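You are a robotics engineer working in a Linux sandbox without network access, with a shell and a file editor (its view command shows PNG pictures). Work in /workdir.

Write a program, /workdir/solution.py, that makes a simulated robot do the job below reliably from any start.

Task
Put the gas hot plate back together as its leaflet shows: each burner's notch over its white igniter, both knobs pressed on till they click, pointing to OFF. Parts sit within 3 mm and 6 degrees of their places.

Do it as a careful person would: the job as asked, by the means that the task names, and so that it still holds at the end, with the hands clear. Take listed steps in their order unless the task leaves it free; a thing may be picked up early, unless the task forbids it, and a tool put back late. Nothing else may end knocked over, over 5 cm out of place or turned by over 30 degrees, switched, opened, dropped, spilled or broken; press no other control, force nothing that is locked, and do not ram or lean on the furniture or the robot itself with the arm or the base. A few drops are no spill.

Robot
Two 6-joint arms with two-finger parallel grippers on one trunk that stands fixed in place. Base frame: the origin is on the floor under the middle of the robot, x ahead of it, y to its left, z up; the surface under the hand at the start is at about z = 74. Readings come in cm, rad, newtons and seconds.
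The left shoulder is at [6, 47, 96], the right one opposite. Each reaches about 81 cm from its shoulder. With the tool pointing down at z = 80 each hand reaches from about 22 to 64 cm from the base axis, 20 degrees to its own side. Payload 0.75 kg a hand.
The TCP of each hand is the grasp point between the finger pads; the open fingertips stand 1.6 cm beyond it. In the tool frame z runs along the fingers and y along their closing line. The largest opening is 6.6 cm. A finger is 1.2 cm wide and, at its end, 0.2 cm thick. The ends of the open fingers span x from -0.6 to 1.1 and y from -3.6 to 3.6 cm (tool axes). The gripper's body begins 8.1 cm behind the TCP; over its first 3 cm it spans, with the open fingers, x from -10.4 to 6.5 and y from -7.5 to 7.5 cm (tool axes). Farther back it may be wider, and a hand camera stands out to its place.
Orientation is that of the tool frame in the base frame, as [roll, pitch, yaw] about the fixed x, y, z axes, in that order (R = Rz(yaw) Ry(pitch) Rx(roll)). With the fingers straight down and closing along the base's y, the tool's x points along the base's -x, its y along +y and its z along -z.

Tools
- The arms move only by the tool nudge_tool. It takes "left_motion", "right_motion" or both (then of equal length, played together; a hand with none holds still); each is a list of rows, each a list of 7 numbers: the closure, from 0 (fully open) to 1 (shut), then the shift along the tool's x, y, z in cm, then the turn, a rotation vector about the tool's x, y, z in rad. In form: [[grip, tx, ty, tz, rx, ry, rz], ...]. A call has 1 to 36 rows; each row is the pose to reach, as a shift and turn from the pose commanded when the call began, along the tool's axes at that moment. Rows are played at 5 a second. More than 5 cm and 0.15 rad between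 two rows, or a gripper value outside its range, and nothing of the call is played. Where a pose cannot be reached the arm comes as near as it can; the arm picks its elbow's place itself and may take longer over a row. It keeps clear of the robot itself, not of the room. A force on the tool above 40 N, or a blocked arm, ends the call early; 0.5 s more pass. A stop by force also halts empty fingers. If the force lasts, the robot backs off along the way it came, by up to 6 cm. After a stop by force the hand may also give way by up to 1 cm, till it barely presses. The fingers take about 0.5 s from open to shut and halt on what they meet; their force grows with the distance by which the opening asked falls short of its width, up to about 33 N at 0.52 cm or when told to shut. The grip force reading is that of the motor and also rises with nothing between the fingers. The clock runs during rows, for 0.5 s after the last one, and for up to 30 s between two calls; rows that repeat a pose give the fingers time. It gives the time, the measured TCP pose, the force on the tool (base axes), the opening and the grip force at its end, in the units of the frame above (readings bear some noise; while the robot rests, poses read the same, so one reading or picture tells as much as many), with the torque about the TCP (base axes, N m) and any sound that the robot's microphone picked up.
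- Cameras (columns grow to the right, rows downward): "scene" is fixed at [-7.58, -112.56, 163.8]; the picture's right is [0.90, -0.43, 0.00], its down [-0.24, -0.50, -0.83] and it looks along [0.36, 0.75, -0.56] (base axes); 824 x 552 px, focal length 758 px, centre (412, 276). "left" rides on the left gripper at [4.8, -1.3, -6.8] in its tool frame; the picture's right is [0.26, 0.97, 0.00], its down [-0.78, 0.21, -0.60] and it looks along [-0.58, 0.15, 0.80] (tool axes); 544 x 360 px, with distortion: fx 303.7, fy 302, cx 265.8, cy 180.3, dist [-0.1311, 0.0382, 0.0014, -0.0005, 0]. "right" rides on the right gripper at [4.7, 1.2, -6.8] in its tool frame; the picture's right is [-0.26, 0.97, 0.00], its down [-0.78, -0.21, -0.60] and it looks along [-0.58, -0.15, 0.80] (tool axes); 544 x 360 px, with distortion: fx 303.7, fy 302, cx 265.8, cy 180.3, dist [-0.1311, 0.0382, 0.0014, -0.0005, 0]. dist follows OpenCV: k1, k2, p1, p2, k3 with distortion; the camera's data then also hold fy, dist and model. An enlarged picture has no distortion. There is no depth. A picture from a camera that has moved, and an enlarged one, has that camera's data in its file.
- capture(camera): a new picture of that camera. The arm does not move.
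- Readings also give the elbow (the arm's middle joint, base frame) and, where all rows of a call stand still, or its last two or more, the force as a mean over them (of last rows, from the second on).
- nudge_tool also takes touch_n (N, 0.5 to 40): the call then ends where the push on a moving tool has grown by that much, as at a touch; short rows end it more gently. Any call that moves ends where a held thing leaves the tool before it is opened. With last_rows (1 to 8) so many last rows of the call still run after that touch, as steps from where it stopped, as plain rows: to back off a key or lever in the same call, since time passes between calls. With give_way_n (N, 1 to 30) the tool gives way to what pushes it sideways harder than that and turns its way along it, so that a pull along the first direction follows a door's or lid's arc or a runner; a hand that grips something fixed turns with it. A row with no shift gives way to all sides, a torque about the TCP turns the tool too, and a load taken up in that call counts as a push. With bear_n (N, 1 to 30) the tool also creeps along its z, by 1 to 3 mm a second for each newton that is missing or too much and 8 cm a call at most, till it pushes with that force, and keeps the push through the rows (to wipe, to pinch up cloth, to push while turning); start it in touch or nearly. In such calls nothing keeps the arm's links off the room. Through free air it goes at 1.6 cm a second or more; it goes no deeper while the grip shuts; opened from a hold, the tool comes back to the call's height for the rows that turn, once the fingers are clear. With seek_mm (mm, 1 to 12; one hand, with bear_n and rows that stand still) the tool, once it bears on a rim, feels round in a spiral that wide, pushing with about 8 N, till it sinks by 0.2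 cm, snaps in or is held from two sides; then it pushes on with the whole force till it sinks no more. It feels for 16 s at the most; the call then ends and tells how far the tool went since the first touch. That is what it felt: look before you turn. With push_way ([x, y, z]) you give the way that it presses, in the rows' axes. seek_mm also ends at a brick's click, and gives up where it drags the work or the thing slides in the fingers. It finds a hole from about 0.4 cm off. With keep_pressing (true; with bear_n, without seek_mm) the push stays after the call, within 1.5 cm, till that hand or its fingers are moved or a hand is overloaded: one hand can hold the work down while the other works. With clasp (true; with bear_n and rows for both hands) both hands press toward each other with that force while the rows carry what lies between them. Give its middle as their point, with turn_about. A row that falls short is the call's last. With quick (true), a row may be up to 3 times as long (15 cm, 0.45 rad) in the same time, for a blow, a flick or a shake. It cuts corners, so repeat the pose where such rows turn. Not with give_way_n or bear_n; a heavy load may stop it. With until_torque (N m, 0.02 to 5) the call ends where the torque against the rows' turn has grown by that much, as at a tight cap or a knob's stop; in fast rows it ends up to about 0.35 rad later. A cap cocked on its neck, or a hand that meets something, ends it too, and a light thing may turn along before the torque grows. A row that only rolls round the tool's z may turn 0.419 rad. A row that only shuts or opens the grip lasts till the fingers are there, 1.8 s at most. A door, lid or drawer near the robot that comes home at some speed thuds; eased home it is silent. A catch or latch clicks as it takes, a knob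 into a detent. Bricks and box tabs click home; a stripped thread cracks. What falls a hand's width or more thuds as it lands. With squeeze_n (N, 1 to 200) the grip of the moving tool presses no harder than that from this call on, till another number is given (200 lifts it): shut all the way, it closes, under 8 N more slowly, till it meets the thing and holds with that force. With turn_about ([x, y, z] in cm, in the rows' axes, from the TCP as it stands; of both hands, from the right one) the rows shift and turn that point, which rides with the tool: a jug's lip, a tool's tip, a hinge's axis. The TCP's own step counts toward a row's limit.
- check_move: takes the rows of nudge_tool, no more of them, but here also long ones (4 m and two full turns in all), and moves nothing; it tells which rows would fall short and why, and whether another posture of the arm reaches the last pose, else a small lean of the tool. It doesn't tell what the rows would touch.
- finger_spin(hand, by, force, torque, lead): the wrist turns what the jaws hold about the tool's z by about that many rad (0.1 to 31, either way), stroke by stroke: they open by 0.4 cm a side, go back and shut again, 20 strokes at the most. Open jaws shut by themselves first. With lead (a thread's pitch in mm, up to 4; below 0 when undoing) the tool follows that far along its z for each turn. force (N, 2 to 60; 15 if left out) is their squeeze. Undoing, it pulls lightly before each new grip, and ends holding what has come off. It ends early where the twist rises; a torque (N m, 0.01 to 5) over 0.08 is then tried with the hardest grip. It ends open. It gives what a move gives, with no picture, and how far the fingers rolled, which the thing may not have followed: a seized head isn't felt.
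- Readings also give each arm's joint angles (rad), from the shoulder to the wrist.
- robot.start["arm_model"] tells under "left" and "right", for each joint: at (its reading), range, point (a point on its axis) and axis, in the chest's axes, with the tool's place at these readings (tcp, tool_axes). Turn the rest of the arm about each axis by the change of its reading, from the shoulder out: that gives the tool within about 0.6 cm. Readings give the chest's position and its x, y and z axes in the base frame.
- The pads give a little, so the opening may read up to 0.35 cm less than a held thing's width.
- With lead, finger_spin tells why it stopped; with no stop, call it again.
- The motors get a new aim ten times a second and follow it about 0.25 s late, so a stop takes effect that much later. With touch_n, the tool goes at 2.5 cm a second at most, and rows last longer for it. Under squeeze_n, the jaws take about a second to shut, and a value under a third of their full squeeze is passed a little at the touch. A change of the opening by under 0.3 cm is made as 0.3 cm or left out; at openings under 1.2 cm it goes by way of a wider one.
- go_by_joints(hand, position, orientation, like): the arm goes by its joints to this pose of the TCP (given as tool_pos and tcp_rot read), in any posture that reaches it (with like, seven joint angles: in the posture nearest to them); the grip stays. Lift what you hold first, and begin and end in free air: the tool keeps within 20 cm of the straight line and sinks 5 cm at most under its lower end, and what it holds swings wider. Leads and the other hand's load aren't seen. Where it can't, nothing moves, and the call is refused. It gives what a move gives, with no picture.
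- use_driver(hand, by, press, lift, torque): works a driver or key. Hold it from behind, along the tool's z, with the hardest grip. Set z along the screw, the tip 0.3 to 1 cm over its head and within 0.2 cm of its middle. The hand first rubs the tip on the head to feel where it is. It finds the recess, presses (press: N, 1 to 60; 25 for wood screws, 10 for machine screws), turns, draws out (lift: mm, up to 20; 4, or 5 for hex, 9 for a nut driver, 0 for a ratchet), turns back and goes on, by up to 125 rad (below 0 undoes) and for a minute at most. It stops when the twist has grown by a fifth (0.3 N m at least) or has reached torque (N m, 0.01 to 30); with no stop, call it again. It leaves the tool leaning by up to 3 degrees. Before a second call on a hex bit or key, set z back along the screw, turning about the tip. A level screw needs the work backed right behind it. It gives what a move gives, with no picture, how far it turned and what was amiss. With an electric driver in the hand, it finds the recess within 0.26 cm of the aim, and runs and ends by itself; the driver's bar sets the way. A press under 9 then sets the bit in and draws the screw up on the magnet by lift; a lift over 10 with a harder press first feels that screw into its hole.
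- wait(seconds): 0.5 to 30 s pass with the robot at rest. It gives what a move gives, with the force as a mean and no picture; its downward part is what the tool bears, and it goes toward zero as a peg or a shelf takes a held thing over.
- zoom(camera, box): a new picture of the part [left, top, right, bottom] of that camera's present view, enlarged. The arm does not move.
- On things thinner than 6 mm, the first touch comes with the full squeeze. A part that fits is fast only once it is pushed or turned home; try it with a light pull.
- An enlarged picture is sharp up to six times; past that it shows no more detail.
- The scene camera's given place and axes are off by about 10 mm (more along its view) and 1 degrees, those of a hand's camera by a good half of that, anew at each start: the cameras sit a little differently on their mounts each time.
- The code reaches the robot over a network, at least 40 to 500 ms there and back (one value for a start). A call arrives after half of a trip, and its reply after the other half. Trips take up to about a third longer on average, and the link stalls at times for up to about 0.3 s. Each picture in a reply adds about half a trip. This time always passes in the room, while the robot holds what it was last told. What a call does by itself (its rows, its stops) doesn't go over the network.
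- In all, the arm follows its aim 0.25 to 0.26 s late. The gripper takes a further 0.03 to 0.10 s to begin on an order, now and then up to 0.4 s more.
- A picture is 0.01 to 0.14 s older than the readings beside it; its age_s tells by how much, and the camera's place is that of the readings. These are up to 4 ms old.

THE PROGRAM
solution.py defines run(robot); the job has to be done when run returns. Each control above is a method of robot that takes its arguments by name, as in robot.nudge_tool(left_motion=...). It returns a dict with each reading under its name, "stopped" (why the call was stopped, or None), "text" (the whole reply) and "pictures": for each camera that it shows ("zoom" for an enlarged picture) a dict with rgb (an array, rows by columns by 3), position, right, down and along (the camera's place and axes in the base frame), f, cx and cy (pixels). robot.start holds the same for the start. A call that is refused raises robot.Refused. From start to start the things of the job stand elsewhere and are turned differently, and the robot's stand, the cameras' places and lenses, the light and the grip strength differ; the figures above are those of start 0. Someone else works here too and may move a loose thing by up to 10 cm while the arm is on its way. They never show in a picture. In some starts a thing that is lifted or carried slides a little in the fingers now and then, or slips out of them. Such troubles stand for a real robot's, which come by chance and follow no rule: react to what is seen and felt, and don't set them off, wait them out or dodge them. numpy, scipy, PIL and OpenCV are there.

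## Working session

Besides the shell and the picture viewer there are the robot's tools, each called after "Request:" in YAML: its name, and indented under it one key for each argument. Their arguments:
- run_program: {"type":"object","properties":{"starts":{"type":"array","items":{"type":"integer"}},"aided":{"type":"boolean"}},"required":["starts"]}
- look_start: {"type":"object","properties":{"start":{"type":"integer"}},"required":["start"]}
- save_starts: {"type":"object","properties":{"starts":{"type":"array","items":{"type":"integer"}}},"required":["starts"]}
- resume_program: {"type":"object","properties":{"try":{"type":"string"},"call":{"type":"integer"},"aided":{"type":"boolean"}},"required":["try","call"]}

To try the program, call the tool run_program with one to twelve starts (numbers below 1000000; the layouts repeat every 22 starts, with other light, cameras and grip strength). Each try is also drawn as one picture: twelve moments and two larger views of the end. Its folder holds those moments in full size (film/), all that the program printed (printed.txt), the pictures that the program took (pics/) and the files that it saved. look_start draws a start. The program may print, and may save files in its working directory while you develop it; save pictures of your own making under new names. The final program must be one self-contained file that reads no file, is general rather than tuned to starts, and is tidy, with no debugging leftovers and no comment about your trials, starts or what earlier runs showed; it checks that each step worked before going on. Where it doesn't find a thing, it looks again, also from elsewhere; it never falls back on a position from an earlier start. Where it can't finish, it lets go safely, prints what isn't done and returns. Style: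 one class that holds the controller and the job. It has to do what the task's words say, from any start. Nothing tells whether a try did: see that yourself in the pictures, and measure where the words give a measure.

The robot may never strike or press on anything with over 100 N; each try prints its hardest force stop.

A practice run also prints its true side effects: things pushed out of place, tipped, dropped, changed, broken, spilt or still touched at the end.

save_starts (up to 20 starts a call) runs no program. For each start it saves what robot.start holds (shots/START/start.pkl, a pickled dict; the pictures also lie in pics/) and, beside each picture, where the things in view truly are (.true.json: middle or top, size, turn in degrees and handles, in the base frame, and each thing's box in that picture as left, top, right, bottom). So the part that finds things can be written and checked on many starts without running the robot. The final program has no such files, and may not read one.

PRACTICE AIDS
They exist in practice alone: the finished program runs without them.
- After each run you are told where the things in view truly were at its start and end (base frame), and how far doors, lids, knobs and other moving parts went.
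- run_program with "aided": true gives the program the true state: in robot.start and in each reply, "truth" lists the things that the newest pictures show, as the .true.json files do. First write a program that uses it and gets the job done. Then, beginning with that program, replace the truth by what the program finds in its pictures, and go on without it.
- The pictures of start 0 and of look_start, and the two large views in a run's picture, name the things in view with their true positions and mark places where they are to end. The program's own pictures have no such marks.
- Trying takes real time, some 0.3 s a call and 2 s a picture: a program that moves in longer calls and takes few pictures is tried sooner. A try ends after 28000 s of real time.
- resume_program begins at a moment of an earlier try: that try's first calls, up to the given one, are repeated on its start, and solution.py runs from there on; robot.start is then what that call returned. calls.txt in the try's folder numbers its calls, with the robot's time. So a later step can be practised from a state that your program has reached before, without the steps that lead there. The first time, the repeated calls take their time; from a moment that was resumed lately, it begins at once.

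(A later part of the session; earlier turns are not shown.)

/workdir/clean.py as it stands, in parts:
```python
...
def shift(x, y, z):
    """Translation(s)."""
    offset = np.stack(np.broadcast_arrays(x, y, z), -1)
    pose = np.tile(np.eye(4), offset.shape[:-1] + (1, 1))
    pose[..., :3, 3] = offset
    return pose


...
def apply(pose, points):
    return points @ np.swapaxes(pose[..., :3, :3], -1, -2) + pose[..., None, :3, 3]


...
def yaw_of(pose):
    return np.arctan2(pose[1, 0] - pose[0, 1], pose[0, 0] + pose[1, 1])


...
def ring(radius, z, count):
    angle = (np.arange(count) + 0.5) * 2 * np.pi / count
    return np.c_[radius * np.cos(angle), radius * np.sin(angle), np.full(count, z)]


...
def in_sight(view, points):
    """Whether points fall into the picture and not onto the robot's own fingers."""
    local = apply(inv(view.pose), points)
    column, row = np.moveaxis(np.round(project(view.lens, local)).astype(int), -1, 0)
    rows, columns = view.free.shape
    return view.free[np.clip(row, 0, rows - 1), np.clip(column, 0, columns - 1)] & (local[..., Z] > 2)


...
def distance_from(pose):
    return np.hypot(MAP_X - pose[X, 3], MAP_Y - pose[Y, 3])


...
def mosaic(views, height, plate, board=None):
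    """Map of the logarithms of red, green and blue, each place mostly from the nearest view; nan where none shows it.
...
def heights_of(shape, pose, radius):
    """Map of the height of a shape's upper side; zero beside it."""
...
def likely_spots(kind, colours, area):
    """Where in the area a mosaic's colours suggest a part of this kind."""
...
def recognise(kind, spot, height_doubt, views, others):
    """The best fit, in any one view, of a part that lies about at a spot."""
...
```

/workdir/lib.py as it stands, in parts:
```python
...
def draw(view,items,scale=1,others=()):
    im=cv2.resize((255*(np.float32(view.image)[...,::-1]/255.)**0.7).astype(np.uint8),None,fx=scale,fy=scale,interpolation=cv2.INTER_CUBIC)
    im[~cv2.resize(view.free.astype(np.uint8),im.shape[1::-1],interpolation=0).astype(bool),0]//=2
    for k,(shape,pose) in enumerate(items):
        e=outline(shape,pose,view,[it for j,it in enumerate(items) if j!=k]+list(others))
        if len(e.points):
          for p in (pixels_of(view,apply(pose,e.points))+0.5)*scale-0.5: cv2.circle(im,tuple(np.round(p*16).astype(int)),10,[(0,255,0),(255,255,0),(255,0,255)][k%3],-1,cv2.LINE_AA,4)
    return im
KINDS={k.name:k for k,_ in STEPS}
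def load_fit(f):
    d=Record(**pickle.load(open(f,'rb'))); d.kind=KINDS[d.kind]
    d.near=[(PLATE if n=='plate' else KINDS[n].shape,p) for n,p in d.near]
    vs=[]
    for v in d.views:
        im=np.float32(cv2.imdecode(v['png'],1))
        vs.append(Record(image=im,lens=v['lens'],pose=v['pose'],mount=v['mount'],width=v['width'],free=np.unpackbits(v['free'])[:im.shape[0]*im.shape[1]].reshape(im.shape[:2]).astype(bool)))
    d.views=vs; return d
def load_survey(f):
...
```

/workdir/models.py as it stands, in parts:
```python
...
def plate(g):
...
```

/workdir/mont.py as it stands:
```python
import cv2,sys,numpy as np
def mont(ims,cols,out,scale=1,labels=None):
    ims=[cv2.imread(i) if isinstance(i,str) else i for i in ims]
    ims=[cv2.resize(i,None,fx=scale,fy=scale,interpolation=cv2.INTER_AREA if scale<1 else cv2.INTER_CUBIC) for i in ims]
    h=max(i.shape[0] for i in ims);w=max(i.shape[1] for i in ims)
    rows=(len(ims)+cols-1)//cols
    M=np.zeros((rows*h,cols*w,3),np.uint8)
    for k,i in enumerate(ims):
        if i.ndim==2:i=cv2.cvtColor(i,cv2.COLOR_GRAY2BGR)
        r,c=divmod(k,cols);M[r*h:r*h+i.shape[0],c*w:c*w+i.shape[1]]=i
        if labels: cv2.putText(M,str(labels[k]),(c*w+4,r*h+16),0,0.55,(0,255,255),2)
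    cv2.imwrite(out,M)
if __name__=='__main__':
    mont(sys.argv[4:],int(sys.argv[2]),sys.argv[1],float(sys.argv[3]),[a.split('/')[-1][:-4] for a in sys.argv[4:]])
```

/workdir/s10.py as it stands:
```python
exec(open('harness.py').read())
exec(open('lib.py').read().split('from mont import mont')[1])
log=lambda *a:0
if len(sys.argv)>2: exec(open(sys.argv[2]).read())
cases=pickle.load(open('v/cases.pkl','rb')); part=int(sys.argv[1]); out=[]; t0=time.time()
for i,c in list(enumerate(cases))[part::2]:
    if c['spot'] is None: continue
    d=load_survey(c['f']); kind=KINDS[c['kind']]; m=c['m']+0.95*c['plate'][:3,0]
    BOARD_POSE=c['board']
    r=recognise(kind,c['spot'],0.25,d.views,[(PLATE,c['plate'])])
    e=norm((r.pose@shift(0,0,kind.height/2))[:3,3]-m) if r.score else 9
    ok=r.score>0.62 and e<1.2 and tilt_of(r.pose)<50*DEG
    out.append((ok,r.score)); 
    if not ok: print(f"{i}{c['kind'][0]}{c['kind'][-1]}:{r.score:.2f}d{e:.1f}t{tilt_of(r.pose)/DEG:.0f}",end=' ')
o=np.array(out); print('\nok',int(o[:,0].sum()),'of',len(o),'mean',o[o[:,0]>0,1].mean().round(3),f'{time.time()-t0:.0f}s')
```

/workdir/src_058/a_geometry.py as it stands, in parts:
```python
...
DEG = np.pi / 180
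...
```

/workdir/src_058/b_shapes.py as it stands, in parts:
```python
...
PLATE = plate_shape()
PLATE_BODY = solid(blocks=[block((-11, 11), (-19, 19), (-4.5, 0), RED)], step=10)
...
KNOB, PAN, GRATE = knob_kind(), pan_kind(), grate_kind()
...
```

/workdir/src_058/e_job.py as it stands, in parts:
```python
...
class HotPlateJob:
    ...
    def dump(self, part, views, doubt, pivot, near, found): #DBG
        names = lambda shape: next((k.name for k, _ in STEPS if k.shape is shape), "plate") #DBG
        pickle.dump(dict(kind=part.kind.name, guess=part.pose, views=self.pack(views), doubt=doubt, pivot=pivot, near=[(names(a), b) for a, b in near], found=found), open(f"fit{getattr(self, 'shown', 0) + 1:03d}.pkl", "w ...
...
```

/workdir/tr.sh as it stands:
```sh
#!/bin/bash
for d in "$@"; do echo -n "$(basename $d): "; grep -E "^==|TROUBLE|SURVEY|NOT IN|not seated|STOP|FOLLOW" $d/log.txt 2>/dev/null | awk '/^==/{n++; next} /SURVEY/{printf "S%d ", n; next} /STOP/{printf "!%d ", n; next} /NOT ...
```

Request:
run_program:
  starts: [123,135,136,137,138,139,140,142,143,144,145,146]

```text
start 123: the program ran to its end; ended at 2056 s after 767 calls; force stops 0; side effects: none; picture: runs/058_start123/film.png
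truly, at the start (base frame, cm): gas hot plate middle [58.1, -12.2, 79.1], turned -88.0 degrees; drip pan middle [41.6, 22.6, 75.9], turned 168.0 degrees; large burner middle [39.2, 6.2, 76.2], turned -128.0 degrees; large burner cap middle [35.9, -3.7, 75.8], turned 161.0 degrees; burner grate middle [60.1, 26.8, 76.7], turned 162.0 degrees; drip pan middle [39.0, -50.5, 75.9], turned -125.0 degrees; small burner middle [36.6, -31.2, 76.2], turned -95.0 degrees; small burner cap middle [39.9, -18.1, 75.8], turned 125.0 degrees; burner grate middle [61.3, -48.0, 77.3], turned -72.0 degrees; burner knob middle [33.0, -18.8, 75.9], turned 25.0 degrees; burner knob middle [43.1, -30.3, 76.5], turned 7.0 degrees; hot plate board middle [51.8, -12.4, 74.6], turned -88.0 degrees
truly, at the end (base frame, cm): gas hot plate middle [58.1, -12.2, 79.1], turned -88.0 degrees; drip pan middle [59.8, -2.7, 81.5], turned 53.0 degrees; large burner middle [59.7, -2.6, 82.4], turned -87.0 degrees; large burner cap middle [59.7, -2.7, 83.4], turned 118.0 degrees; burner grate middle [59.7, -2.7, 82.9], turned 92.0 degrees; drip pan middle [60.3, -21.5, 81.5], turned 123.0 degrees; small burner middle [60.4, -21.6, 82.4], turned -89.0 degrees; small burner cap middle [60.3, -21.6, 83.4], turned -23.0 degrees; burner grate middle [60.4, -21.5, 82.9], turned 2.0 degrees; burner knob middle [48.7, -3.0, 82.4], turned -88.0 degrees; burner knob middle [49.3, -21.9, 82.4], turned -88.0 degrees
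The hot plate is together.

start 135: the program ran to its end; ended at 6544 s after 1741 calls; force stops 0; side effects: none; picture: runs/058_start135/film.png
truly, at the start (base frame, cm): gas hot plate middle [61.0, -1.0, 79.1], turned -90.0 degrees; drip pan middle [44.1, 35.0, 75.9], turned 140.0 degrees; large burner middle [38.4, 18.4, 76.2], turned 49.0 degrees; large burner cap middle [42.8, 9.1, 75.8], turned -90.0 degrees; burner grate middle [65.6, 31.9, 77.3], turned -14.0 degrees; drip pan middle [45.5, -35.4, 75.9], turned 21.0 degrees; small burner middle [40.1, -21.5, 76.2], turned -157.0 degrees; small burner cap middle [39.8, -12.5, 75.8], turned -114.0 degrees; burner grate middle [67.1, -28.8, 76.7], turned 90.0 degrees; burner knob middle [35.9, -5.3, 76.0], turned 110.0 degrees; burner knob middle [42.7, -5.3, 76.5], turned -20.0 degrees; hot plate board middle [54.7, -0.9, 74.6], turned -90.0 degrees
truly, at the end (base frame, cm): gas hot plate middle [61.0, -1.0, 79.1], turned -90.0 degrees; drip pan middle [63.0, 8.4, 81.5], turned -151.0 degrees; large burner middle [63.1, 8.5, 82.4], turned -91.0 degrees; large burner cap middle [63.1, 8.5, 83.4], turned -136.0 degrees; burner grate middle [63.0, 8.5, 82.9], turned 0.0 degrees; drip pan middle [63.0, -10.4, 81.5], turned -103.0 degrees; small burner middle [62.9, -10.4, 82.4], turned -90.0 degrees; small burner cap middle [63.0, -10.4, 83.4], turned -42.0 degrees; burner grate middle [63.1, -10.5, 82.9], turned 90.0 degrees; burner knob middle [51.9, -10.4, 82.4], turned -89.0 degrees; burner knob middle [52.0, 8.6, 82.4], turned -89.0 degrees
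Trying again: the drip pan is no longer where it lay.
Trying again: the right arm stopped: stopped in row 10 (right hand): the held thing left the tool; the commanded pose is now the measured one.
Trying again: the right arm stopped: stopped in row 10 (right hand): the held thing left the tool; the commanded pose is now the measured one.
The hot plate is together.

start 136: the program ran to its end; ended at 2509 s after 865 calls; force stops 0; side effects: none; picture: runs/058_start136/film.png
truly, at the start (base frame, cm): gas hot plate middle [52.8, -5.6, 79.1], turned -89.0 degrees; drip pan middle [33.7, 29.7, 75.9], turned -113.0 degrees; large burner middle [34.1, 13.0, 76.2], turned -129.0 degrees; large burner cap middle [34.3, 4.0, 75.8], turned -89.0 degrees; burner grate middle [51.3, 30.6, 77.3], turned -88.0 degrees; drip pan middle [38.2, -39.1, 75.9], turned 102.0 degrees; small burner middle [31.8, -27.5, 76.2], turned -35.0 degrees; small burner cap middle [29.4, -17.0, 75.8], turned 155.0 degrees; burner grate middle [55.8, -36.5, 77.3], turned -89.0 degrees; burner knob middle [27.4, 2.3, 76.0], turned -89.0 degrees; burner knob middle [27.8, -3.8, 76.0], turned 160.0 degrees; hot plate board middle [46.6, -5.7, 74.6], turned -89.0 degrees
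truly, at the end (base frame, cm): gas hot plate middle [52.9, -5.6, 79.1], turned -89.0 degrees; drip pan middle [54.6, 4.0, 81.5], turned 83.0 degrees; large burner middle [54.7, 3.9, 82.4], turned -89.0 degrees; large burner cap middle [54.7, 3.9, 83.4], turned -148.0 degrees; burner grate middle [54.6, 3.9, 82.9], turned 1.0 degrees; drip pan middle [55.1, -15.0, 81.5], turned -128.0 degrees; small burner middle [55.1, -15.0, 82.4], turned -88.0 degrees; small burner cap middle [55.0, -14.9, 83.4], turned -83.0 degrees; burner grate middle [55.1, -14.9, 82.9], turned 1.0 degrees; burner knob middle [43.5, 3.7, 82.4], turned -88.0 degrees; burner knob middle [44.0, -15.3, 82.4], turned -88.0 degrees
The hot plate is together.

start 137: the program ran to its end; ended at 2445 s after 814 calls; force stops 0; side effects: none; picture: runs/058_start137/film.png
truly, at the start (base frame, cm): gas hot plate middle [52.6, 1.1, 79.1], turned -89.0 degrees; drip pan middle [32.3, 36.9, 75.9], turned 123.0 degrees; large burner middle [34.5, 18.9, 76.2], turned -14.0 degrees; large burner cap middle [34.2, 10.9, 75.8], turned -89.0 degrees; burner grate middle [55.3, 34.8, 77.3], turned -116.0 degrees; drip pan middle [32.8, -33.9, 75.9], turned -121.0 degrees; small burner middle [31.5, -18.1, 76.2], turned 59.0 degrees; small burner cap middle [31.3, -10.3, 75.8], turned -16.0 degrees; burner grate middle [55.9, -39.2, 76.7], turned 15.0 degrees; burner knob middle [33.2, 3.8, 76.5], turned 7.0 degrees; burner knob middle [34.3, -3.5, 76.5], turned -19.0 degrees; hot plate board middle [46.3, 1.1, 74.6], turned -89.0 degrees
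truly, at the end (base frame, cm): gas hot plate middle [52.6, 1.1, 79.1], turned -89.0 degrees; drip pan middle [54.4, 10.7, 81.5], turned -105.0 degrees; large burner middle [54.5, 10.6, 82.4], turned -90.0 degrees; large burner cap middle [54.5, 10.6, 83.4], turned -147.0 degrees; burner grate middle [54.4, 10.6, 82.9], turned -90.0 degrees; drip pan middle [54.7, -8.3, 81.5], turned 95.0 degrees; small burner middle [54.7, -8.3, 82.4], turned -89.0 degrees; small burner cap middle [54.7, -8.4, 83.4], turned 61.0 degrees; burner grate middle [54.7, -8.3, 82.9], turned 1.0 degrees; burner knob middle [43.4, 10.5, 82.4], turned -90.0 degrees; burner knob middle [43.6, -8.5, 82.4], turned -90.0 degrees
Trying again: the knob is no longer where it lay.
The hot plate is together.

start 138: the program ran to its end; ended at 2221 s after 760 calls; force stops 0; side effects: none; picture: runs/058_start138/film.png
truly, at the start (base frame, cm): gas hot plate middle [63.0, -3.9, 79.1], turned -91.0 degrees; drip pan middle [46.6, 36.9, 75.9], turned -132.0 degrees; large burner middle [51.6, 20.6, 76.2], turned -93.0 degrees; large burner cap middle [42.4, 17.8, 75.8], turned -63.0 degrees; burner grate middle [68.1, 30.2, 77.3], turned 86.0 degrees; drip pan middle [45.4, -34.9, 75.9], turned 179.0 degrees; small burner middle [39.2, -23.9, 76.2], turned 126.0 degrees; small burner cap middle [44.5, -15.1, 75.8], turned -91.0 degrees; burner grate middle [65.9, -37.3, 77.3], turned 74.0 degrees; burner knob middle [37.8, 0.2, 76.0], turned 77.0 degrees; burner knob middle [39.4, -9.1, 76.5], turned 142.0 degrees; hot plate board middle [56.7, -3.8, 74.6], turned -91.0 degrees
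truly, at the end (base frame, cm): gas hot plate middle [63.0, -3.9, 79.1], turned -91.0 degrees; drip pan middle [65.0, 5.6, 81.5], turned -42.0 degrees; large burner middle [65.0, 5.6, 82.4], turned -92.0 degrees; large burner cap middle [65.0, 5.7, 83.4], turned 11.0 degrees; burner grate middle [65.1, 5.5, 82.9], turned 90.0 degrees; drip pan middle [64.9, -13.3, 81.5], turned 72.0 degrees; small burner middle [64.9, -13.4, 82.4], turned -90.0 degrees; small burner cap middle [64.9, -13.3, 83.4], turned -31.0 degrees; burner grate middle [64.8, -13.4, 82.9], turned 89.0 degrees; burner knob middle [54.0, 5.7, 82.4], turned -90.0 degrees; burner knob middle [53.8, -13.3, 82.4], turned -91.0 degrees
The hot plate is together.

start 139: the program ran to its end; ended at 2549 s after 904 calls; force stops 0; side effects: none; picture: runs/058_start139/film.png
truly, at the start (base frame, cm): gas hot plate middle [52.9, -2.0, 79.1], turned 88.0 degrees; drip pan middle [36.0, 36.4, 75.9], turned 100.0 degrees; large burner middle [33.9, 20.1, 76.2], turned -130.0 degrees; large burner cap middle [33.8, 11.1, 75.8], turned -90.0 degrees; burner grate middle [52.4, 40.5, 76.7], turned -173.0 degrees; drip pan middle [40.0, -31.2, 75.9], turned -110.0 degrees; small burner middle [33.7, -17.9, 76.2], turned -50.0 degrees; small burner cap middle [33.7, -10.3, 75.8], turned -90.0 degrees; burner grate middle [57.3, -34.5, 77.3], turned 80.0 degrees; burner knob middle [27.1, 9.6, 76.0], turned 25.0 degrees; burner knob middle [31.3, -4.5, 76.5], turned 23.0 degrees; hot plate board middle [45.8, 1.0, 74.6], turned -90.0 degrees
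truly, at the end (base frame, cm): gas hot plate middle [52.9, -2.0, 79.1], turned 88.0 degrees; drip pan middle [51.2, 7.5, 81.5], turned -63.0 degrees; large burner middle [50.6, -11.5, 82.4], turned 88.0 degrees; large burner cap middle [50.7, -11.5, 83.4], turned -92.0 degrees; burner grate middle [51.3, 7.5, 82.9], turned -92.0 degrees; drip pan middle [50.5, -11.4, 81.5], turned 106.0 degrees; small burner middle [51.2, 7.5, 82.4], turned 88.0 degrees; small burner cap middle [51.2, 7.4, 83.4], turned -62.0 degrees; burner grate middle [50.5, -11.4, 82.9], turned 178.0 degrees; burner knob middle [62.3, 7.1, 82.4], turned 88.0 degrees; burner knob middle [61.7, -11.9, 82.4], turned 88.0 degrees
Trying again: the small burner is no longer where it lay.
The hot plate is together.

start 140: the program ran to its end; ended at 2306 s after 790 calls; force stops 0; side effects: none; picture: runs/058_start140/film.png
truly, at the start (base frame, cm): gas hot plate middle [53.8, -7.0, 79.1], turned -90.0 degrees; drip pan middle [38.2, 31.3, 75.9], turned -76.0 degrees; large burner middle [32.8, 12.2, 76.2], turned 99.0 degrees; large burner cap middle [35.5, 3.1, 75.8], turned -90.0 degrees; burner grate middle [56.1, 23.9, 77.3], turned -90.0 degrees; drip pan middle [34.9, -44.0, 75.9], turned -180.0 degrees; small burner middle [42.3, -34.1, 76.2], turned 101.0 degrees; small burner cap middle [31.4, -26.9, 75.8], turned -111.0 degrees; burner grate middle [56.9, -47.1, 76.7], turned -17.0 degrees; burner knob middle [44.3, 18.7, 76.5], turned 88.0 degrees; burner knob middle [32.8, -12.8, 76.5], turned -179.0 degrees; hot plate board middle [47.5, -7.0, 74.6], turned -90.0 degrees
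truly, at the end (base frame, cm): gas hot plate middle [53.8, -7.0, 79.1], turned -90.0 degrees; drip pan middle [55.8, 2.4, 81.5], turned 97.0 degrees; large burner middle [55.8, 2.4, 82.4], turned -92.0 degrees; large burner cap middle [55.7, 2.4, 83.4], turned -151.0 degrees; burner grate middle [55.8, 2.4, 82.9], turned -90.0 degrees; drip pan middle [55.8, -16.5, 81.5], turned 70.0 degrees; small burner middle [55.8, -16.6, 82.4], turned -89.0 degrees; small burner cap middle [55.7, -16.5, 83.4], turned -21.0 degrees; burner grate middle [55.7, -16.5, 82.9], turned 90.0 degrees; burner knob middle [44.7, 2.5, 82.4], turned -91.0 degrees; burner knob middle [44.6, -16.5, 82.4], turned -91.0 degrees
Trying again: the right arm stopped: stopped in row 26 (right hand): the held thing left the tool; the commanded pose is now the measured one.
The hot plate is together.

start 142: the program ran to its end; ended at 2615 s after 781 calls; force stops 0; side effects: none; picture: runs/058_start142/film.png
truly, at the start (base frame, cm): gas hot plate middle [56.8, 3.0, 79.1], turned -90.0 degrees; drip pan middle [36.4, 40.8, 75.9], turned 169.0 degrees; large burner middle [45.6, 28.9, 76.2], turned -75.0 degrees; large burner cap middle [35.9, 11.3, 75.8], turned 20.0 degrees; burner grate middle [61.9, 39.6, 77.3], turned -84.0 degrees; drip pan middle [36.0, -32.1, 75.9], turned -118.0 degrees; small burner middle [56.6, -22.1, 76.2], turned -75.0 degrees; small burner cap middle [34.0, -3.8, 75.8], turned 60.0 degrees; burner grate middle [62.0, -36.7, 76.7], turned -19.0 degrees; burner knob middle [35.5, 3.9, 76.5], turned 84.0 degrees; burner knob middle [31.6, -16.7, 76.0], turned -125.0 degrees; hot plate board middle [50.5, 3.0, 74.6], turned -90.0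 degrees
truly, at the end (base frame, cm): gas hot plate middle [56.8, 3.0, 79.1], turned -90.0 degrees; drip pan middle [58.8, 12.4, 81.5], turned -54.0 degrees; large burner middle [58.8, 12.4, 82.4], turned -90.0 degrees; large burner cap middle [58.9, 12.5, 83.4], turned -41.0 degrees; burner grate middle [58.8, 12.4, 82.9], turned -90.0 degrees; drip pan middle [58.9, -6.4, 81.5], turned 85.0 degrees; small burner middle [58.8, -6.5, 82.4], turned -90.0 degrees; small burner cap middle [58.7, -6.4, 83.4], turned -2.0 degrees; burner grate middle [58.7, -6.6, 82.9], turned 0.0 degrees; burner knob middle [47.7, 12.5, 82.4], turned -90.0 degrees; burner knob middle [47.7, -6.5, 82.4], turned -90.0 degrees
The hot plate is together.

start 143: the program ran to its end; ended at 2804 s after 866 calls; force stops 0; side effects: none; picture: runs/058_start143/film.png
truly, at the start (base frame, cm): gas hot plate middle [56.5, -4.9, 79.1], turned -89.0 degrees; drip pan middle [36.7, 32.8, 75.9], turned -70.0 degrees; large burner middle [34.7, 13.2, 76.2], turned 33.0 degrees; large burner cap middle [38.1, 4.8, 75.8], turned -89.0 degrees; burner grate middle [58.3, 29.1, 77.3], turned -92.0 degrees; drip pan middle [40.6, -44.7, 75.9], turned -107.0 degrees; small burner middle [36.9, -25.8, 76.2], turned -85.0 degrees; small burner cap middle [40.9, -15.4, 75.8], turned -88.0 degrees; burner grate middle [63.1, -33.6, 76.7], turned 6.0 degrees; burner knob middle [31.3, 3.0, 76.0], turned 20.0 degrees; burner knob middle [31.5, -6.5, 76.0], turned 28.0 degrees; hot plate board middle [50.2, -5.0, 74.6], turned -89.0 degrees
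truly, at the end (base frame, cm): gas hot plate middle [56.6, -4.9, 79.1], turned -89.0 degrees; drip pan middle [58.3, 4.7, 81.5], turned 99.0 degrees; large burner middle [58.4, 4.7, 82.4], turned -87.0 degrees; large burner cap middle [58.4, 4.7, 83.4], turned -134.0 degrees; burner grate middle [58.3, 4.7, 82.9], turned -89.0 degrees; drip pan middle [58.7, -14.3, 81.5], turned 71.0 degrees; small burner middle [58.8, -14.3, 82.4], turned -90.0 degrees; small burner cap middle [58.8, -14.3, 83.4], turned -57.0 degrees; burner grate middle [58.7, -14.3, 82.9], turned 1.0 degrees; burner knob middle [47.7, -14.5, 82.4], turned -89.0 degrees; burner knob middle [47.3, 4.5, 82.4], turned -89.0 degrees
The hot plate is together.

start 144: the program ran to its end; ended at 2266 s after 786 calls; force stops 0; side effects: none; picture: runs/058_start144/film.png
truly, at the start (base frame, cm): gas hot plate middle [52.8, -8.3, 79.1], turned -89.0 degrees; drip pan middle [33.3, 32.0, 75.9], turned 46.0 degrees; large burner middle [34.2, 13.4, 76.2], turned 171.0 degrees; large burner cap middle [31.8, 0.2, 75.8], turned 86.0 degrees; burner grate middle [54.5, 28.2, 77.3], turned 98.0 degrees; drip pan middle [33.2, -44.1, 75.9], turned 149.0 degrees; small burner middle [30.4, -27.6, 76.2], turned -131.0 degrees; small burner cap middle [34.8, -20.2, 75.8], turned -89.0 degrees; burner grate middle [57.1, -36.8, 77.3], turned -92.0 degrees; burner knob middle [49.1, 14.7, 76.5], turned 83.0 degrees; burner knob middle [32.5, -9.2, 76.5], turned -65.0 degrees; hot plate board middle [46.5, -8.5, 74.6], turned -89.0 degrees; tealight warmer leaflet middle [76.9, -44.5, 87.3], turned -90.0 degrees
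truly, at the end (base frame, cm): gas hot plate middle [52.8, -8.3, 79.1], turned -89.0 degrees; drip pan middle [54.5, 1.3, 81.5], turned -132.0 degrees; large burner middle [54.6, 1.2, 82.4], turned -89.0 degrees; large burner cap middle [54.5, 1.2, 83.4], turned 116.0 degrees; burner grate middle [54.5, 1.2, 82.9], turned -179.0 degrees; drip pan middle [55.1, -17.7, 81.5], turned 53.0 degrees; small burner middle [55.1, -17.7, 82.4], turned -88.0 degrees; small burner cap middle [55.1, -17.8, 83.4], turned -59.0 degrees; burner grate middle [55.0, -17.7, 82.9], turned 2.0 degrees; burner knob middle [43.9, -18.0, 82.4], turned -89.0 degrees; burner knob middle [43.5, 1.0, 82.4], turned -88.0 degrees
The hot plate is together.

start 145: the program ran to its end; ended at 2063 s after 772 calls; force stops 0; side effects: none; picture: runs/058_start145/film.png
truly, at the start (base frame, cm): gas hot plate middle [58.1, -12.2, 79.1], turned -88.0 degrees; drip pan middle [41.6, 22.6, 75.9], turned 168.0 degrees; large burner middle [39.2, 6.2, 76.2], turned -128.0 degrees; large burner cap middle [35.9, -3.7, 75.8], turned 161.0 degrees; burner grate middle [60.1, 26.8, 76.7], turned 162.0 degrees; drip pan middle [39.0, -50.5, 75.9], turned -125.0 degrees; small burner middle [36.6, -31.2, 76.2], turned -95.0 degrees; small burner cap middle [39.9, -18.1, 75.8], turned 125.0 degrees; burner grate middle [61.3, -48.0, 77.3], turned -72.0 degrees; burner knob middle [33.0, -18.8, 75.9], turned 25.0 degrees; burner knob middle [43.1, -30.3, 76.5], turned 7.0 degrees; hot plate board middle [51.8, -12.4, 74.6], turned -88.0 degrees
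truly, at the end (base frame, cm): gas hot plate middle [58.1, -12.2, 79.1], turned -88.0 degrees; drip pan middle [59.7, -2.6, 81.5], turned 53.0 degrees; large burner middle [59.8, -2.6, 82.4], turned -88.0 degrees; large burner cap middle [59.7, -2.6, 83.4], turned 118.0 degrees; burner grate middle [59.7, -2.6, 82.9], turned 92.0 degrees; drip pan middle [60.4, -21.5, 81.5], turned 123.0 degrees; small burner middle [60.5, -21.6, 82.4], turned -88.0 degrees; small burner cap middle [60.4, -21.5, 83.4], turned -21.0 degrees; burner grate middle [60.4, -21.6, 82.9], turned 2.0 degrees; burner knob middle [48.7, -3.0, 82.4], turned -88.0 degrees; burner knob middle [49.3, -22.0, 82.4], turned -88.0 degrees
The hot plate is together.

start 146: the program ran to its end; ended at 2116 s after 773 calls; force stops 0; side effects: none; picture: runs/058_start146/film.png
truly, at the start (base frame, cm): gas hot plate middle [57.6, -13.9, 79.1], turned -91.0 degrees; drip pan middle [38.6, 25.5, 75.9], turned 95.0 degrees; large burner middle [35.0, 6.9, 76.2], turned -71.0 degrees; large burner cap middle [39.5, -3.6, 75.8], turned -91.0 degrees; burner grate middle [60.2, 22.7, 77.3], turned -12.0 degrees; drip pan middle [40.5, -53.7, 75.9], turned -148.0 degrees; small burner middle [36.6, -37.2, 76.2], turned -145.0 degrees; small burner cap middle [40.7, -23.4, 75.8], turned 147.0 degrees; burner grate middle [59.8, -48.6, 77.3], turned 55.0 degrees; burner knob middle [35.6, -12.0, 76.5], turned -138.0 degrees; burner knob middle [44.3, -41.9, 76.5], turned 74.0 degrees; hot plate board middle [51.3, -13.8, 74.6], turned -91.0 degrees
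truly, at the end (base frame, cm): gas hot plate middle [57.6, -13.9, 79.1], turned -91.0 degrees; drip pan middle [59.7, -4.4, 81.5], turned -179.0 degrees; large burner middle [59.8, -4.5, 82.4], turned -93.0 degrees; large burner cap middle [59.8, -4.6, 83.4], turned -64.0 degrees; burner grate middle [59.7, -4.5, 82.9], turned -1.0 degrees; drip pan middle [59.4, -23.5, 81.5], turned 104.0 degrees; small burner middle [59.5, -23.5, 82.4], turned -90.0 degrees; small burner cap middle [59.4, -23.4, 83.4], turned 175.0 degrees; burner grate middle [59.5, -23.4, 82.9], turned 89.0 degrees; burner knob middle [48.7, -4.3, 82.4], turned -91.0 degrees; burner knob middle [48.4, -23.3, 82.4], turned -91.0 degrees
Trying again: the left arm stopped: stopped in row 11 (left hand): the held thing left the tool; the commanded pose is now the measured one.
The hot plate is together.
```

```bash
cd /workdir; ./tr.sh runs/058_*; grep -E "^==|TROUBLE|SURVEY|found|closer|STOP|FOLLOW|plan cost|righting|lay at|NOT IN|heard" runs/058_start135/log.txt | cut -c1-100 | awk '{$1=$1};1' | paste -sd'|' | cut -c1-7000
```

```text
058_start123: S0 r1 r2 r6 
058_start135: S0 r1 [3 drip pan is no longer where it lay] S3 !14 [14 right arm stopped: stopped in row 10 (ri] S14 S14 S14 S14 S14 S14 S14 !14 [14 right arm stopped: stopped in row 10 (ri] S14 S14 S14 S14 S14 S14 S14 S14 S14 S14 S14 S14 S14 S14 S14 S14 S14 S14 S14 S14 S14 S14 S14 S14 S14 S14 S14 S14 S14 S14 S14 S14 S14 S14 S14 S14 S14 S14 S14 
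058_start136: S0 r1 r2 r6 
058_start137: S0 [2 knob is no longer where it lay] S2 r2 
058_start138: S0 
058_start139: S0 r2 r5 [6 small burner is no longer where it lay] S6 r6 
058_start140: S0 !6 [6 right arm stopped: stopped in row 26 (ri] S6 
058_start142: S0 r2 
058_start143: S0 r1 r2 r6 
058_start144: S0 r1 r2 
058_start145: S0 r1 r2 r6 
058_start146: S0 !13 [13 left arm stopped: stopped in row 11 (lef] S13 
SURVEY 1 12|found drip pan 1.00 [ 45.6 -35.5 75.3] tilt 2 yaw -0|found drip pan 1.00 [44. 34.9 75.4] tilt 1 yaw 0|found large cap 1.00 [42.8 9. 75.4] tilt 0 yaw -0|found knob 1.00 [42.8 -5.5 75.2] tilt 1 yaw 68|found grate 0.98 [65.6 31.8 75.4] tilt 0 yaw 76|found knob 0.92 [36.8 -5.7 74.7] tilt 32 yaw -160|found grate 0.91 [ 67. -28.8 74.9] tilt 6 yaw 90|found small cap 0.91 [ 39.9 -12.7 75.4] tilt 2 yaw -0|found small burner 0.77 [ 40.1 -21.6 75.3] tilt 2 yaw 112|found large burner 0.75 [38.7 18.8 75.2] tilt 34 yaw -28|== knob 9.5 723.0|plan cost 6.9 right w1.2 lean 19 [41.011 -0.256] [inf inf inf inf]|plan cost 1.6 left w1.2 lean 28 None [1.6 inf inf inf]|heard: snap|== knob -9.5 974.3|plan cost 0.9 right w1.2 lean 19 None [inf inf 0.9 inf]|heard: snap|== drip pan 9.5 1111.6|plan cost 1.6 left w0.2 lean 27 None [1.6 inf]|TROUBLE the drip pan is no longer where it lay|SURVEY 2 4|found drip pan 1.00 [47.7 27.5 75.4] tilt 1 yaw -0|plan cost 1.9 left w0.2 lean 24 None [1.9 inf]|== drip pan -9.5 1323.8|plan cost 1.2 right w0.2 lean 24 None [inf 1.2]|== large burner 9.5 1433.9|plan cost 3.8 left w5.6 lean 37 None [3.8 inf]|== small burner -9.5 1555.9|plan cost 2.9 right w4.4 lean 40 None [inf 2.9]|== drip pan 9.5 1674.6|== drip pan -9.5 1735.5|== large burner 9.5 1795.4|== small burner -9.5 1855.1|== large cap 9.5 1915.8|plan cost 3.2 left w5.8 lean 40 None [3.2 inf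]|== small cap -9.5 2027.9|plan cost 2.9 right w4.6 lean 37 None [inf 2.9]|== grate 9.5 2150.0|plan cost 6.6 left w3.6 lean 37 None [ 6.6 27.7 inf inf]|== grate -9.5 2305.9|plan cost 3.6 right w3.6 lean 43 None [ inf inf 3.6 26.3]|STOP stopped in row 10 (right hand): the held thing left the tool; the commanded pose is now t|TROUBLE the right arm stopped: stopped in row 10 (right hand): the held thing left the tool; the|SURVEY 3 5|closer look grate [ 67.25 -24. 75.366]|SURVEY 4 1|closer look grate [ 69.75 -24. 75.366]|SURVEY 5 1|closer look grate [ 68.75 -37. 75.366]|SURVEY 6 1|closer look grate [ 66.75 -27.75 75.366]|SURVEY 7 1|closer look grate [ 68. -12.5 80.966]|SURVEY 8 1|SURVEY 9 12|found grate 0.74 [ 68.3 -23.4 75.2] tilt 24 yaw 81|plan cost 18.2 right w3.6 lean 37 None [ inf inf 18.2 27.7]|STOP stopped in row 10 (right hand): the held thing left the tool; the commanded pose is now t|TROUBLE the right arm stopped: stopped in row 10 (right hand): the held thing left the tool; the|SURVEY 10 6|closer look grate [ 82.25 -29.75 75.366]|SURVEY 11 1|closer look grate [ 82.5 -16.5 75.366]|SURVEY 12 1|closer look grate [62.5 -5.25 80.966]|SURVEY 13 1|closer look grate [ 69. -17. 80.966]|SURVEY 14 1|closer look grate [65.5 -5.25 80.966]|SURVEY 15 1|SURVEY 16 12|closer look grate [ 43.75 -38.5 75.366]|SURVEY 17 1|closer look grate [79. 17. 75.366]|SURVEY 18 1|closer look grate [ 68.25 -27.25 75.366]|SURVEY 19 1|closer look grate [ 77.75 -24.75 75.366]|SURVEY 20 1|closer look grate [63.25 -5.25 80.966]|SURVEY 21 1|closer look grate [ 69.5 -17.75 80.966]|SURVEY 22 1|closer look grate [ 67.25 -16. 80.966]|SURVEY 23 1|closer look grate [57. -5.25 80.966]|SURVEY 24 1|SURVEY 25 12|closer look grate [78. 25.75 75.366]|SURVEY 26 1|closer look grate [ 68.5 -27. 75.366]|SURVEY 27 1|closer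 look grate [ 43.5 -38.25 75.366]|SURVEY 28 1|closer look grate [63.25 -4.25 80.966]|SURVEY 29 1|SURVEY 30 12|closer look grate [ 65.25 -21. 75.366]|SURVEY 31 1|closer look grate [ 68.75 -38.75 75.366]|SURVEY 32 1|closer look grate [ 78. -30. 75.366]|SURVEY 33 1|closer look grate [ 44. -38.25 75.366]|SURVEY 34 1|closer look grate [ 67. -15.25 80.966]|SURVEY 35 1|closer look grate [ 70. -17. 80.966]|SURVEY 36 1|closer look grate [50.25 14.25 80.966]|SURVEY 37 1|closer look grate [ 58.75 -10.75 80.966]|SURVEY 38 1|SURVEY 39 12|closer look grate [ 68.5 -27.25 75.366]|SURVEY 40 1|closer look grate [ 78. -27.25 75.366]|SURVEY 41 1|closer look grate [ 43.5 -34.5 75.366]|SURVEY 42 1|closer look grate [ 42.75 -17. 75.366]|SURVEY 43 1|closer look grate [ 69.5 -17.75 80.966]|SURVEY 44 1|closer look grate [ 67.5 -16.25 80.966]|SURVEY 45 1|closer look grate [52.75 -3.5 80.966]|SURVEY 46 1|closer look grate [ 59. -10. 80.966]|SURVEY 47 1|SURVEY 48 11|found grate 0.84 [ 68.5 -15.9 78.3] tilt 27 yaw 58|plan cost 21.7 right w3.6 lean 55 None [ inf inf 21.7 inf]|== large cap 9.5 6270.8|== small cap -9.5 6329.6|== grate 9.5 6389.4|== grate -9.5 6457.3
```

View /workdir/runs/058_start135/film.png

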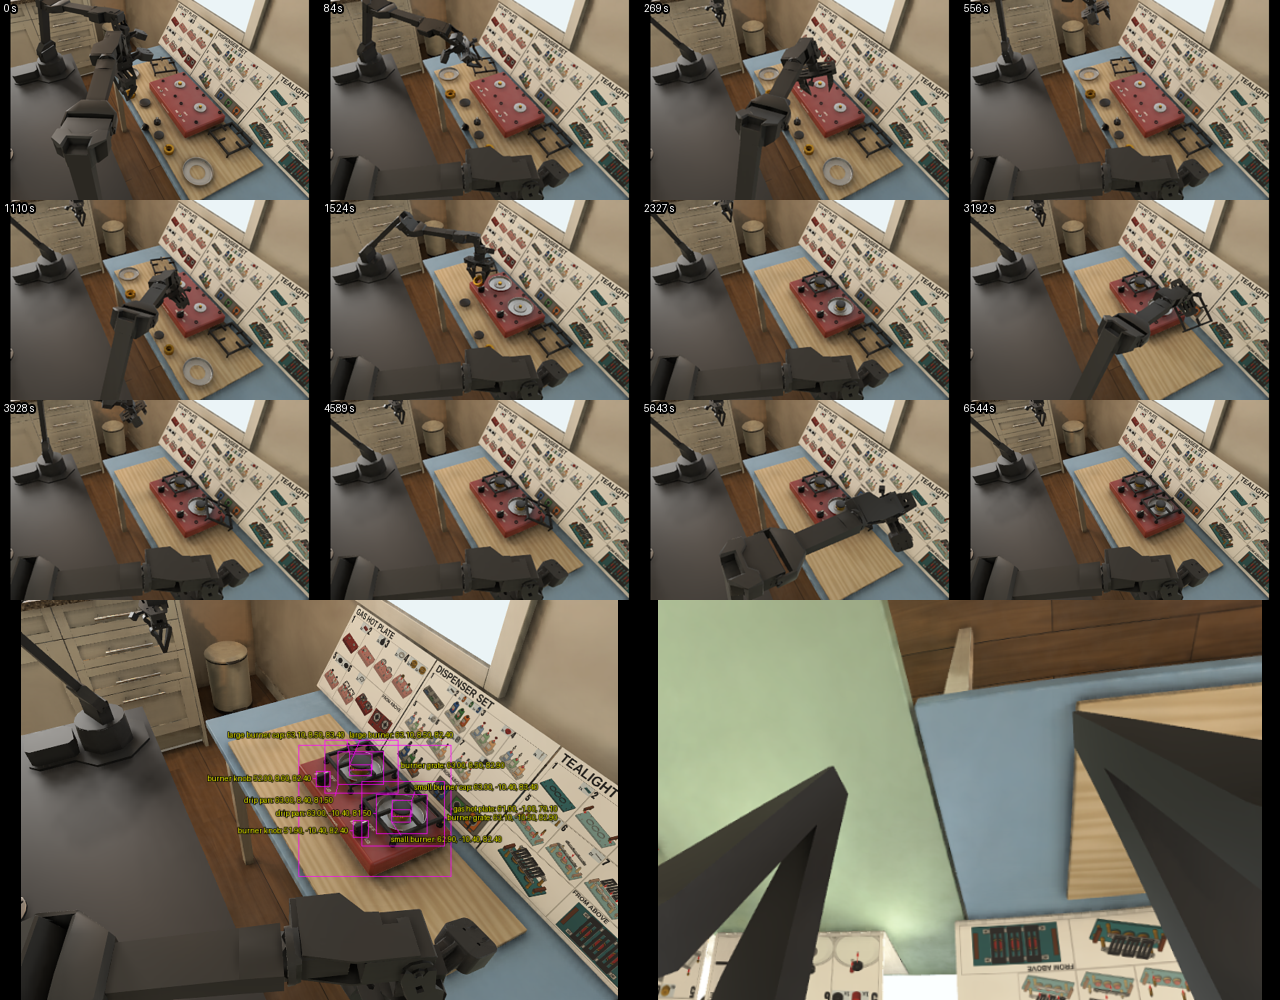

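```bash
cd /workdir && cat s7.py | head -40; cat b2.sh; awk '/^==/{n++} n==14' runs/058_start135/log.txt | grep -E "fit|found|STOP|lay|place" | cut -c1-100 | head -40; cat > t_g.py <<'E'
from lib import *
ims=[]
for n in (4,7,13,14,19,22):
    d=load_survey(f'runs/058_start135/survey{n}.pkl'); ims.append(draw(d.views[0],[],0.8) if 0 else cv2.resize(np.uint8(d.views[0].image[...,::-1]),None,fx=0.8,fy=0.8))
cv2.imwrite('o.png',np.vstack([np.hstack(ims[i:i+3]) for i in (0,3)]))
E
python t_g.py
```

```text
"""s7.py x y z files... : crops of all views around a point"""
exec(open('harness.py').read())
exec(open('lib.py').read().split('from mont import mont')[1])
p=np.array(list(map(float,sys.argv[1:4]))); ims=[]
for f in sys.argv[4:]:
    d=load_survey(f)
    for i,v in enumerate(d.views):
        c=pixels_of(v,p[None])[0]
        if 0<c[0]<544 and 0<c[1]<360 and apply(inv(v.pose),p[None])[0,2]>0:
            im=np.pad(draw(v,[]),((50,50),(50,50),(0,0)))[int(c[1]):int(c[1])+100,int(c[0]):int(c[0])+100]
            im=cv2.resize(im,None,fx=2,fy=2,interpolation=cv2.INTER_CUBIC)
            cv2.putText(im,f"{re.search(r'survey(.*).pkl',f)[1]}:{i} {np.round(v.pose[:3,3]-p).astype(int)}",(2,12),0,0.4,(0,255,255)); ims.append(im)
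while len(ims)%6: ims.append(0*ims[0])
cv2.imwrite('v/a.png',np.vstack([np.hstack(ims[i:i+6]) for i in range(0,len(ims),6)]))
#!/bin/bash
export OMP_NUM_THREADS=1 OPENBLAS_NUM_THREADS=1
python s10.py 0 $1 > o1.txt 2>&1 & python s10.py 1 $1 > o2.txt 2>&1; wait; cat o1.txt o2.txt
      [fit107] grate 0.86 640 n1 [ 67.02 -28.85  74.77] tilt 5.3 yaw 90.0
      [fit108] grate 0.86 640 n1 [ 67.02 -28.85  74.77] tilt 5.3 yaw 90.0
      [fit109] grate 0.98 293 n1 [ 67.03 -28.85  74.77] tilt 5.3 yaw 90.0
      [fit110] grate 0.96 286 n1 [ 67.01 -28.82  74.75] tilt 5.4 yaw 90.0
      [fit111] grate 0.89 212 n3 [ 67.08 -29.24  77.03] tilt 6.9 yaw 88.7
   place tip 0 [ 0.61  0.75  1.28 -0.71  0.57 -1.93]
      STOP stopped in row 10 (right hand): the held thing left the tool; the commanded pose is now t
      [fit112] grate 0.09 63 n14 [ 68.34 -24.64  86.09] tilt 1.4 yaw 88.9
      [fit113] grate 0.10 39 n14 [ 68.34 -24.64  86.09] tilt 1.4 yaw 88.9
   found grate 0.74 [ 68.3 -23.4  75.2] tilt 24 yaw 81
      [fit114] grate 0.85 641 n8 [ 67.12 -23.52  77.63] tilt 25.6 yaw 85.1
      [fit115] grate 0.85 641 n1 [ 67.11 -23.52  77.63] tilt 25.6 yaw 85.1
      [fit116] grate 0.84 202 n1 [ 67.12 -23.52  77.65] tilt 25.6 yaw 85.0
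      [fit117] grate 0.91 198 n1 [ 67.12 -23.51  77.7 ] tilt 25.7 yaw 85.1
      [fit118] grate 0.80 83 n3 [ 68.03 -23.33  80.9 ] tilt 26.4 yaw 85.7
   place tip 0 [0.42 0.93 0.89 0.67 1.12 1.84]
      STOP stopped in row 10 (right hand): the held thing left the tool; the commanded pose is now t
      [fit119] grate 0.07 47 n14 [ 66.47 -19.06  91.59] tilt 51.8 yaw 58.4
      [fit120] grate 0.07 27 n14 [ 66.47 -19.06  91.59] tilt 51.8 yaw 58.4
   found grate 0.84 [ 68.5 -15.9  78.3] tilt 27 yaw 58
      [fit121] grate 0.85 624 n1 [ 68.56 -15.93  78.36] tilt 27.1 yaw 58.1
      [fit122] grate 0.85 624 n1 [ 68.56 -15.93  78.36] tilt 27.1 yaw 58.1
      [fit123] grate 0.80 209 n1 [ 68.59 -16.01  78.39] tilt 27.1 yaw 58.2
      [fit124] grate 0.78 204 n3 [ 68.57 -16.    78.41] tilt 27.1 yaw 58.3
      [fit125] grate 0.82 71 n3 [ 69.67 -15.84  81.76] tilt 25.1 yaw 59.4
   place tip 0 [0.34 0.94 1.05 1.12 1.07 1.45]
      [fit126] grate 0.89 91 n1 [ 62.96 -10.79  84.64] tilt 1.7 yaw 89.7
      [fit127] grate 0.89 89 n1 [ 63.12 -10.61  82.94] tilt 0.6 yaw 90.2
      [fit128] grate 0.90 92 n1 [ 62.93 -10.51  82.72] tilt 0.2 yaw 90.0
      [fit129] grate 0.88 89 n1 [ 63.03 -10.61  82.68] tilt 0.2 yaw 90.1
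      [fit130] grate 0.88 202 n1 [ 63.08 -10.58  80.98] tilt 0.1 yaw 89.8
```

View /workdir/o.png

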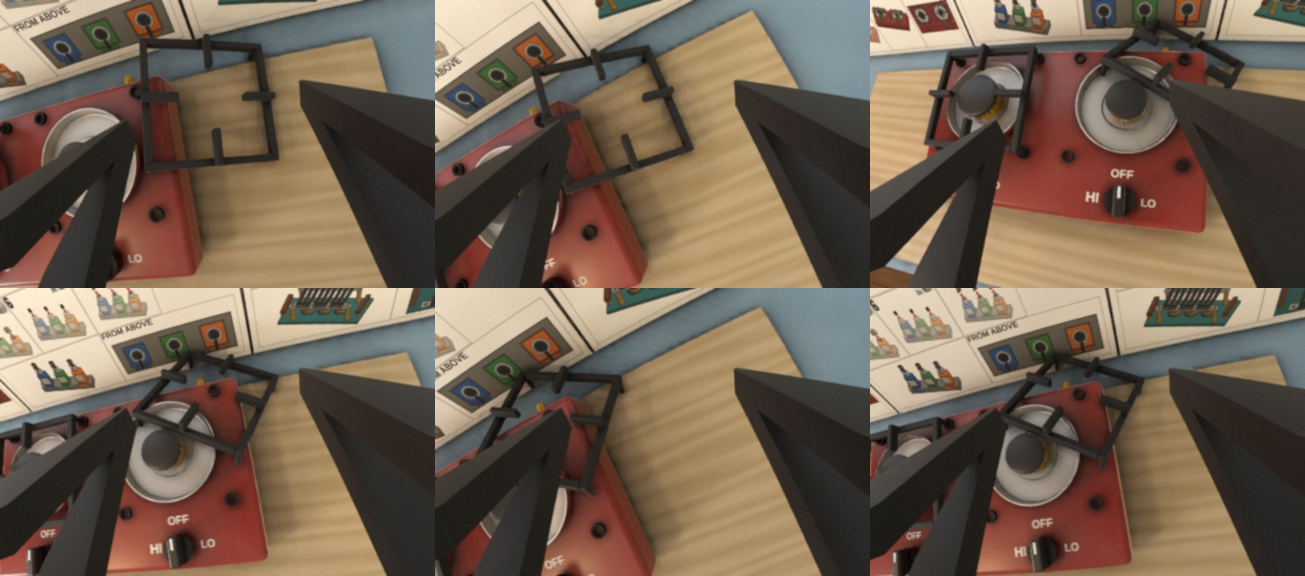

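```bash
cd /workdir && cat > t_g2.py <<'E'
from lib import *
import sys
cv2.setNumThreads(1)
run='runs/058_start135'
T1=load_fit(run+'/fit115.pkl').found.pose; T2=load_fit(run+'/fit122.pkl').found.pose
cases=[]
for n in range(3,49):
    d=load_survey(f'{run}/survey{n}.pkl')
    if len(d.views)!=1: continue
    T=T1 if n<10 else T2; v=d.views[0]
    rim=apply(T,ring(7,2.5,24))
    if in_sight(v,rim).mean()<0.6: continue
    others=[(PLATE,d.plate)]+[(KINDS[k].shape,p) for k,p in d.parts]
    ground=np.maximum(d.board[Z,3],heights_of(PLATE_BODY,d.plate,23)); spots=[]
    for level in (d.board[Z,3],d.plate[Z,3]):
        col=mosaic([v],level+0.65*GRATE.height,d.plate,d.board)
        sp=likely_spots(GRATE,col,(distance_from(T)<8)&(abs(ground-level)<1))[:1]
        spots+=[shift(0,0,level)@s for s in sp]
    cases.append((n,T,v,others,spots,d.board[Z,3],d.plate[Z,3]))
    print(n,round(in_sight(v,rim).mean(),2),[(s[:3,3]-T[:3,3],round((yaw_of(inv(T)@s)/DEG+45)%90-45),round(recognise(GRATE,s,1.5 if s[2,3]>78 else .25,[v],others).score,2)) for s in spots])
pickle.dump(cases,open('cases_g.pkl','wb'))
E
time python t_g2.py
```

```text
4 1.0 [(array([-0.11, -0.23, -2.27]), 5, np.float64(0.39))]
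5 1.0 [(array([-0.11, -0.23, -2.27]), 5, np.float64(0.42))]
7 0.92 [(array([ 0.39, -0.48, -2.27]), -1, np.float64(0.42)), (array([0.14, 7.27, 3.33]), 5, np.float64(0.25))]
8 0.67 [(array([ 1.39,  1.02, -2.27]), -17, np.float64(0.39)), (array([-1.36,  4.02,  3.33]), -17, np.float64(0.21))]
12 0.83 [(array([ 5.69, -3.57, -3.  ]), 2, np.float64(0.23)), (array([-1.06,  0.93,  2.6 ]), 2, 0)]
13 0.75 [(array([ 2.69,  4.43, -3.  ]), 6, np.float64(0.25)), (array([-3.81,  1.43,  2.6 ]), -2, np.float64(0.27))]
14 1.0 [(array([-3.31, -6.07, -3.  ]), 6, np.float64(0.23)), (array([-2.06,  0.93,  2.6 ]), -2, np.float64(0.28))]
15 0.71 [(array([-3.31,  1.43,  2.6 ]), -2, np.float64(0.46))]
19 0.75 [(array([-1.31, -0.32,  2.6 ]), -6, np.float64(0.23))]
21 0.75 [(array([ 2.69,  4.43, -3.  ]), 6, np.float64(0.28)), (array([-3.81,  1.43,  2.6 ]), -2, np.float64(0.24))]
22 1.0 [(array([-3.31, -6.07, -3.  ]), 6, np.float64(0.22)), (array([-2.06,  0.93,  2.6 ]), -2, np.float64(0.25))]
23 1.0 [(array([-3.31, -6.07, -3.  ]), 6, np.float64(0.32)), (array([-2.31,  0.93,  2.6 ]), -2, np.float64(0.28))]
24 0.62 [(array([ 1.94, -0.57,  2.6 ]), 6, 0)]
27 0.75 [(array([-3.06,  0.43,  2.6 ]), -34, np.float64(0.17))]
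29 0.71 [(array([ 7.19, -2.32, -3.  ]), 26, 0), (array([-6.81, -3.57,  2.6 ]), 6, np.float64(0.23))]
31 0.96 [(array([ 6.44, -4.32, -3.  ]), -10, np.float64(0.28)), (array([-2.06,  0.18,  2.6 ]), -2, np.float64(0.21))]
35 1.0 [(array([-3.31, -6.32, -3.  ]), 6, np.float64(0.31)), (array([-2.56,  1.18,  2.6 ]), -2, np.float64(0.23))]
36 1.0 [(array([-3.31, -6.07, -3.  ]), 6, np.float64(0.21)), (array([-2.06,  0.93,  2.6 ]), -2, np.float64(0.25))]
38 0.75 [(array([-3.31, -6.07, -3.  ]), 6, np.float64(0.32)), (array([ 1.69, -1.32,  2.6 ]), -2, 0)]
40 0.75 [(array([-3.06,  0.43,  2.6 ]), -34, np.float64(0.14))]
44 1.0 [(array([-3.31, -6.07, -3.  ]), 6, np.float64(0.22)), (array([-2.06,  0.68,  2.6 ]), -2, np.float64(0.24))]
45 1.0 [(array([-3.06, -6.07, -3.  ]), 6, np.float64(0.32)), (array([-2.31,  0.93,  2.6 ]), -2, np.float64(0.26))]
47 0.75 [(array([ 1.69, -1.07,  2.6 ]), 2, 0)]
real	1m5.318s
user	1m5.024s
sys	0m0.476s
```

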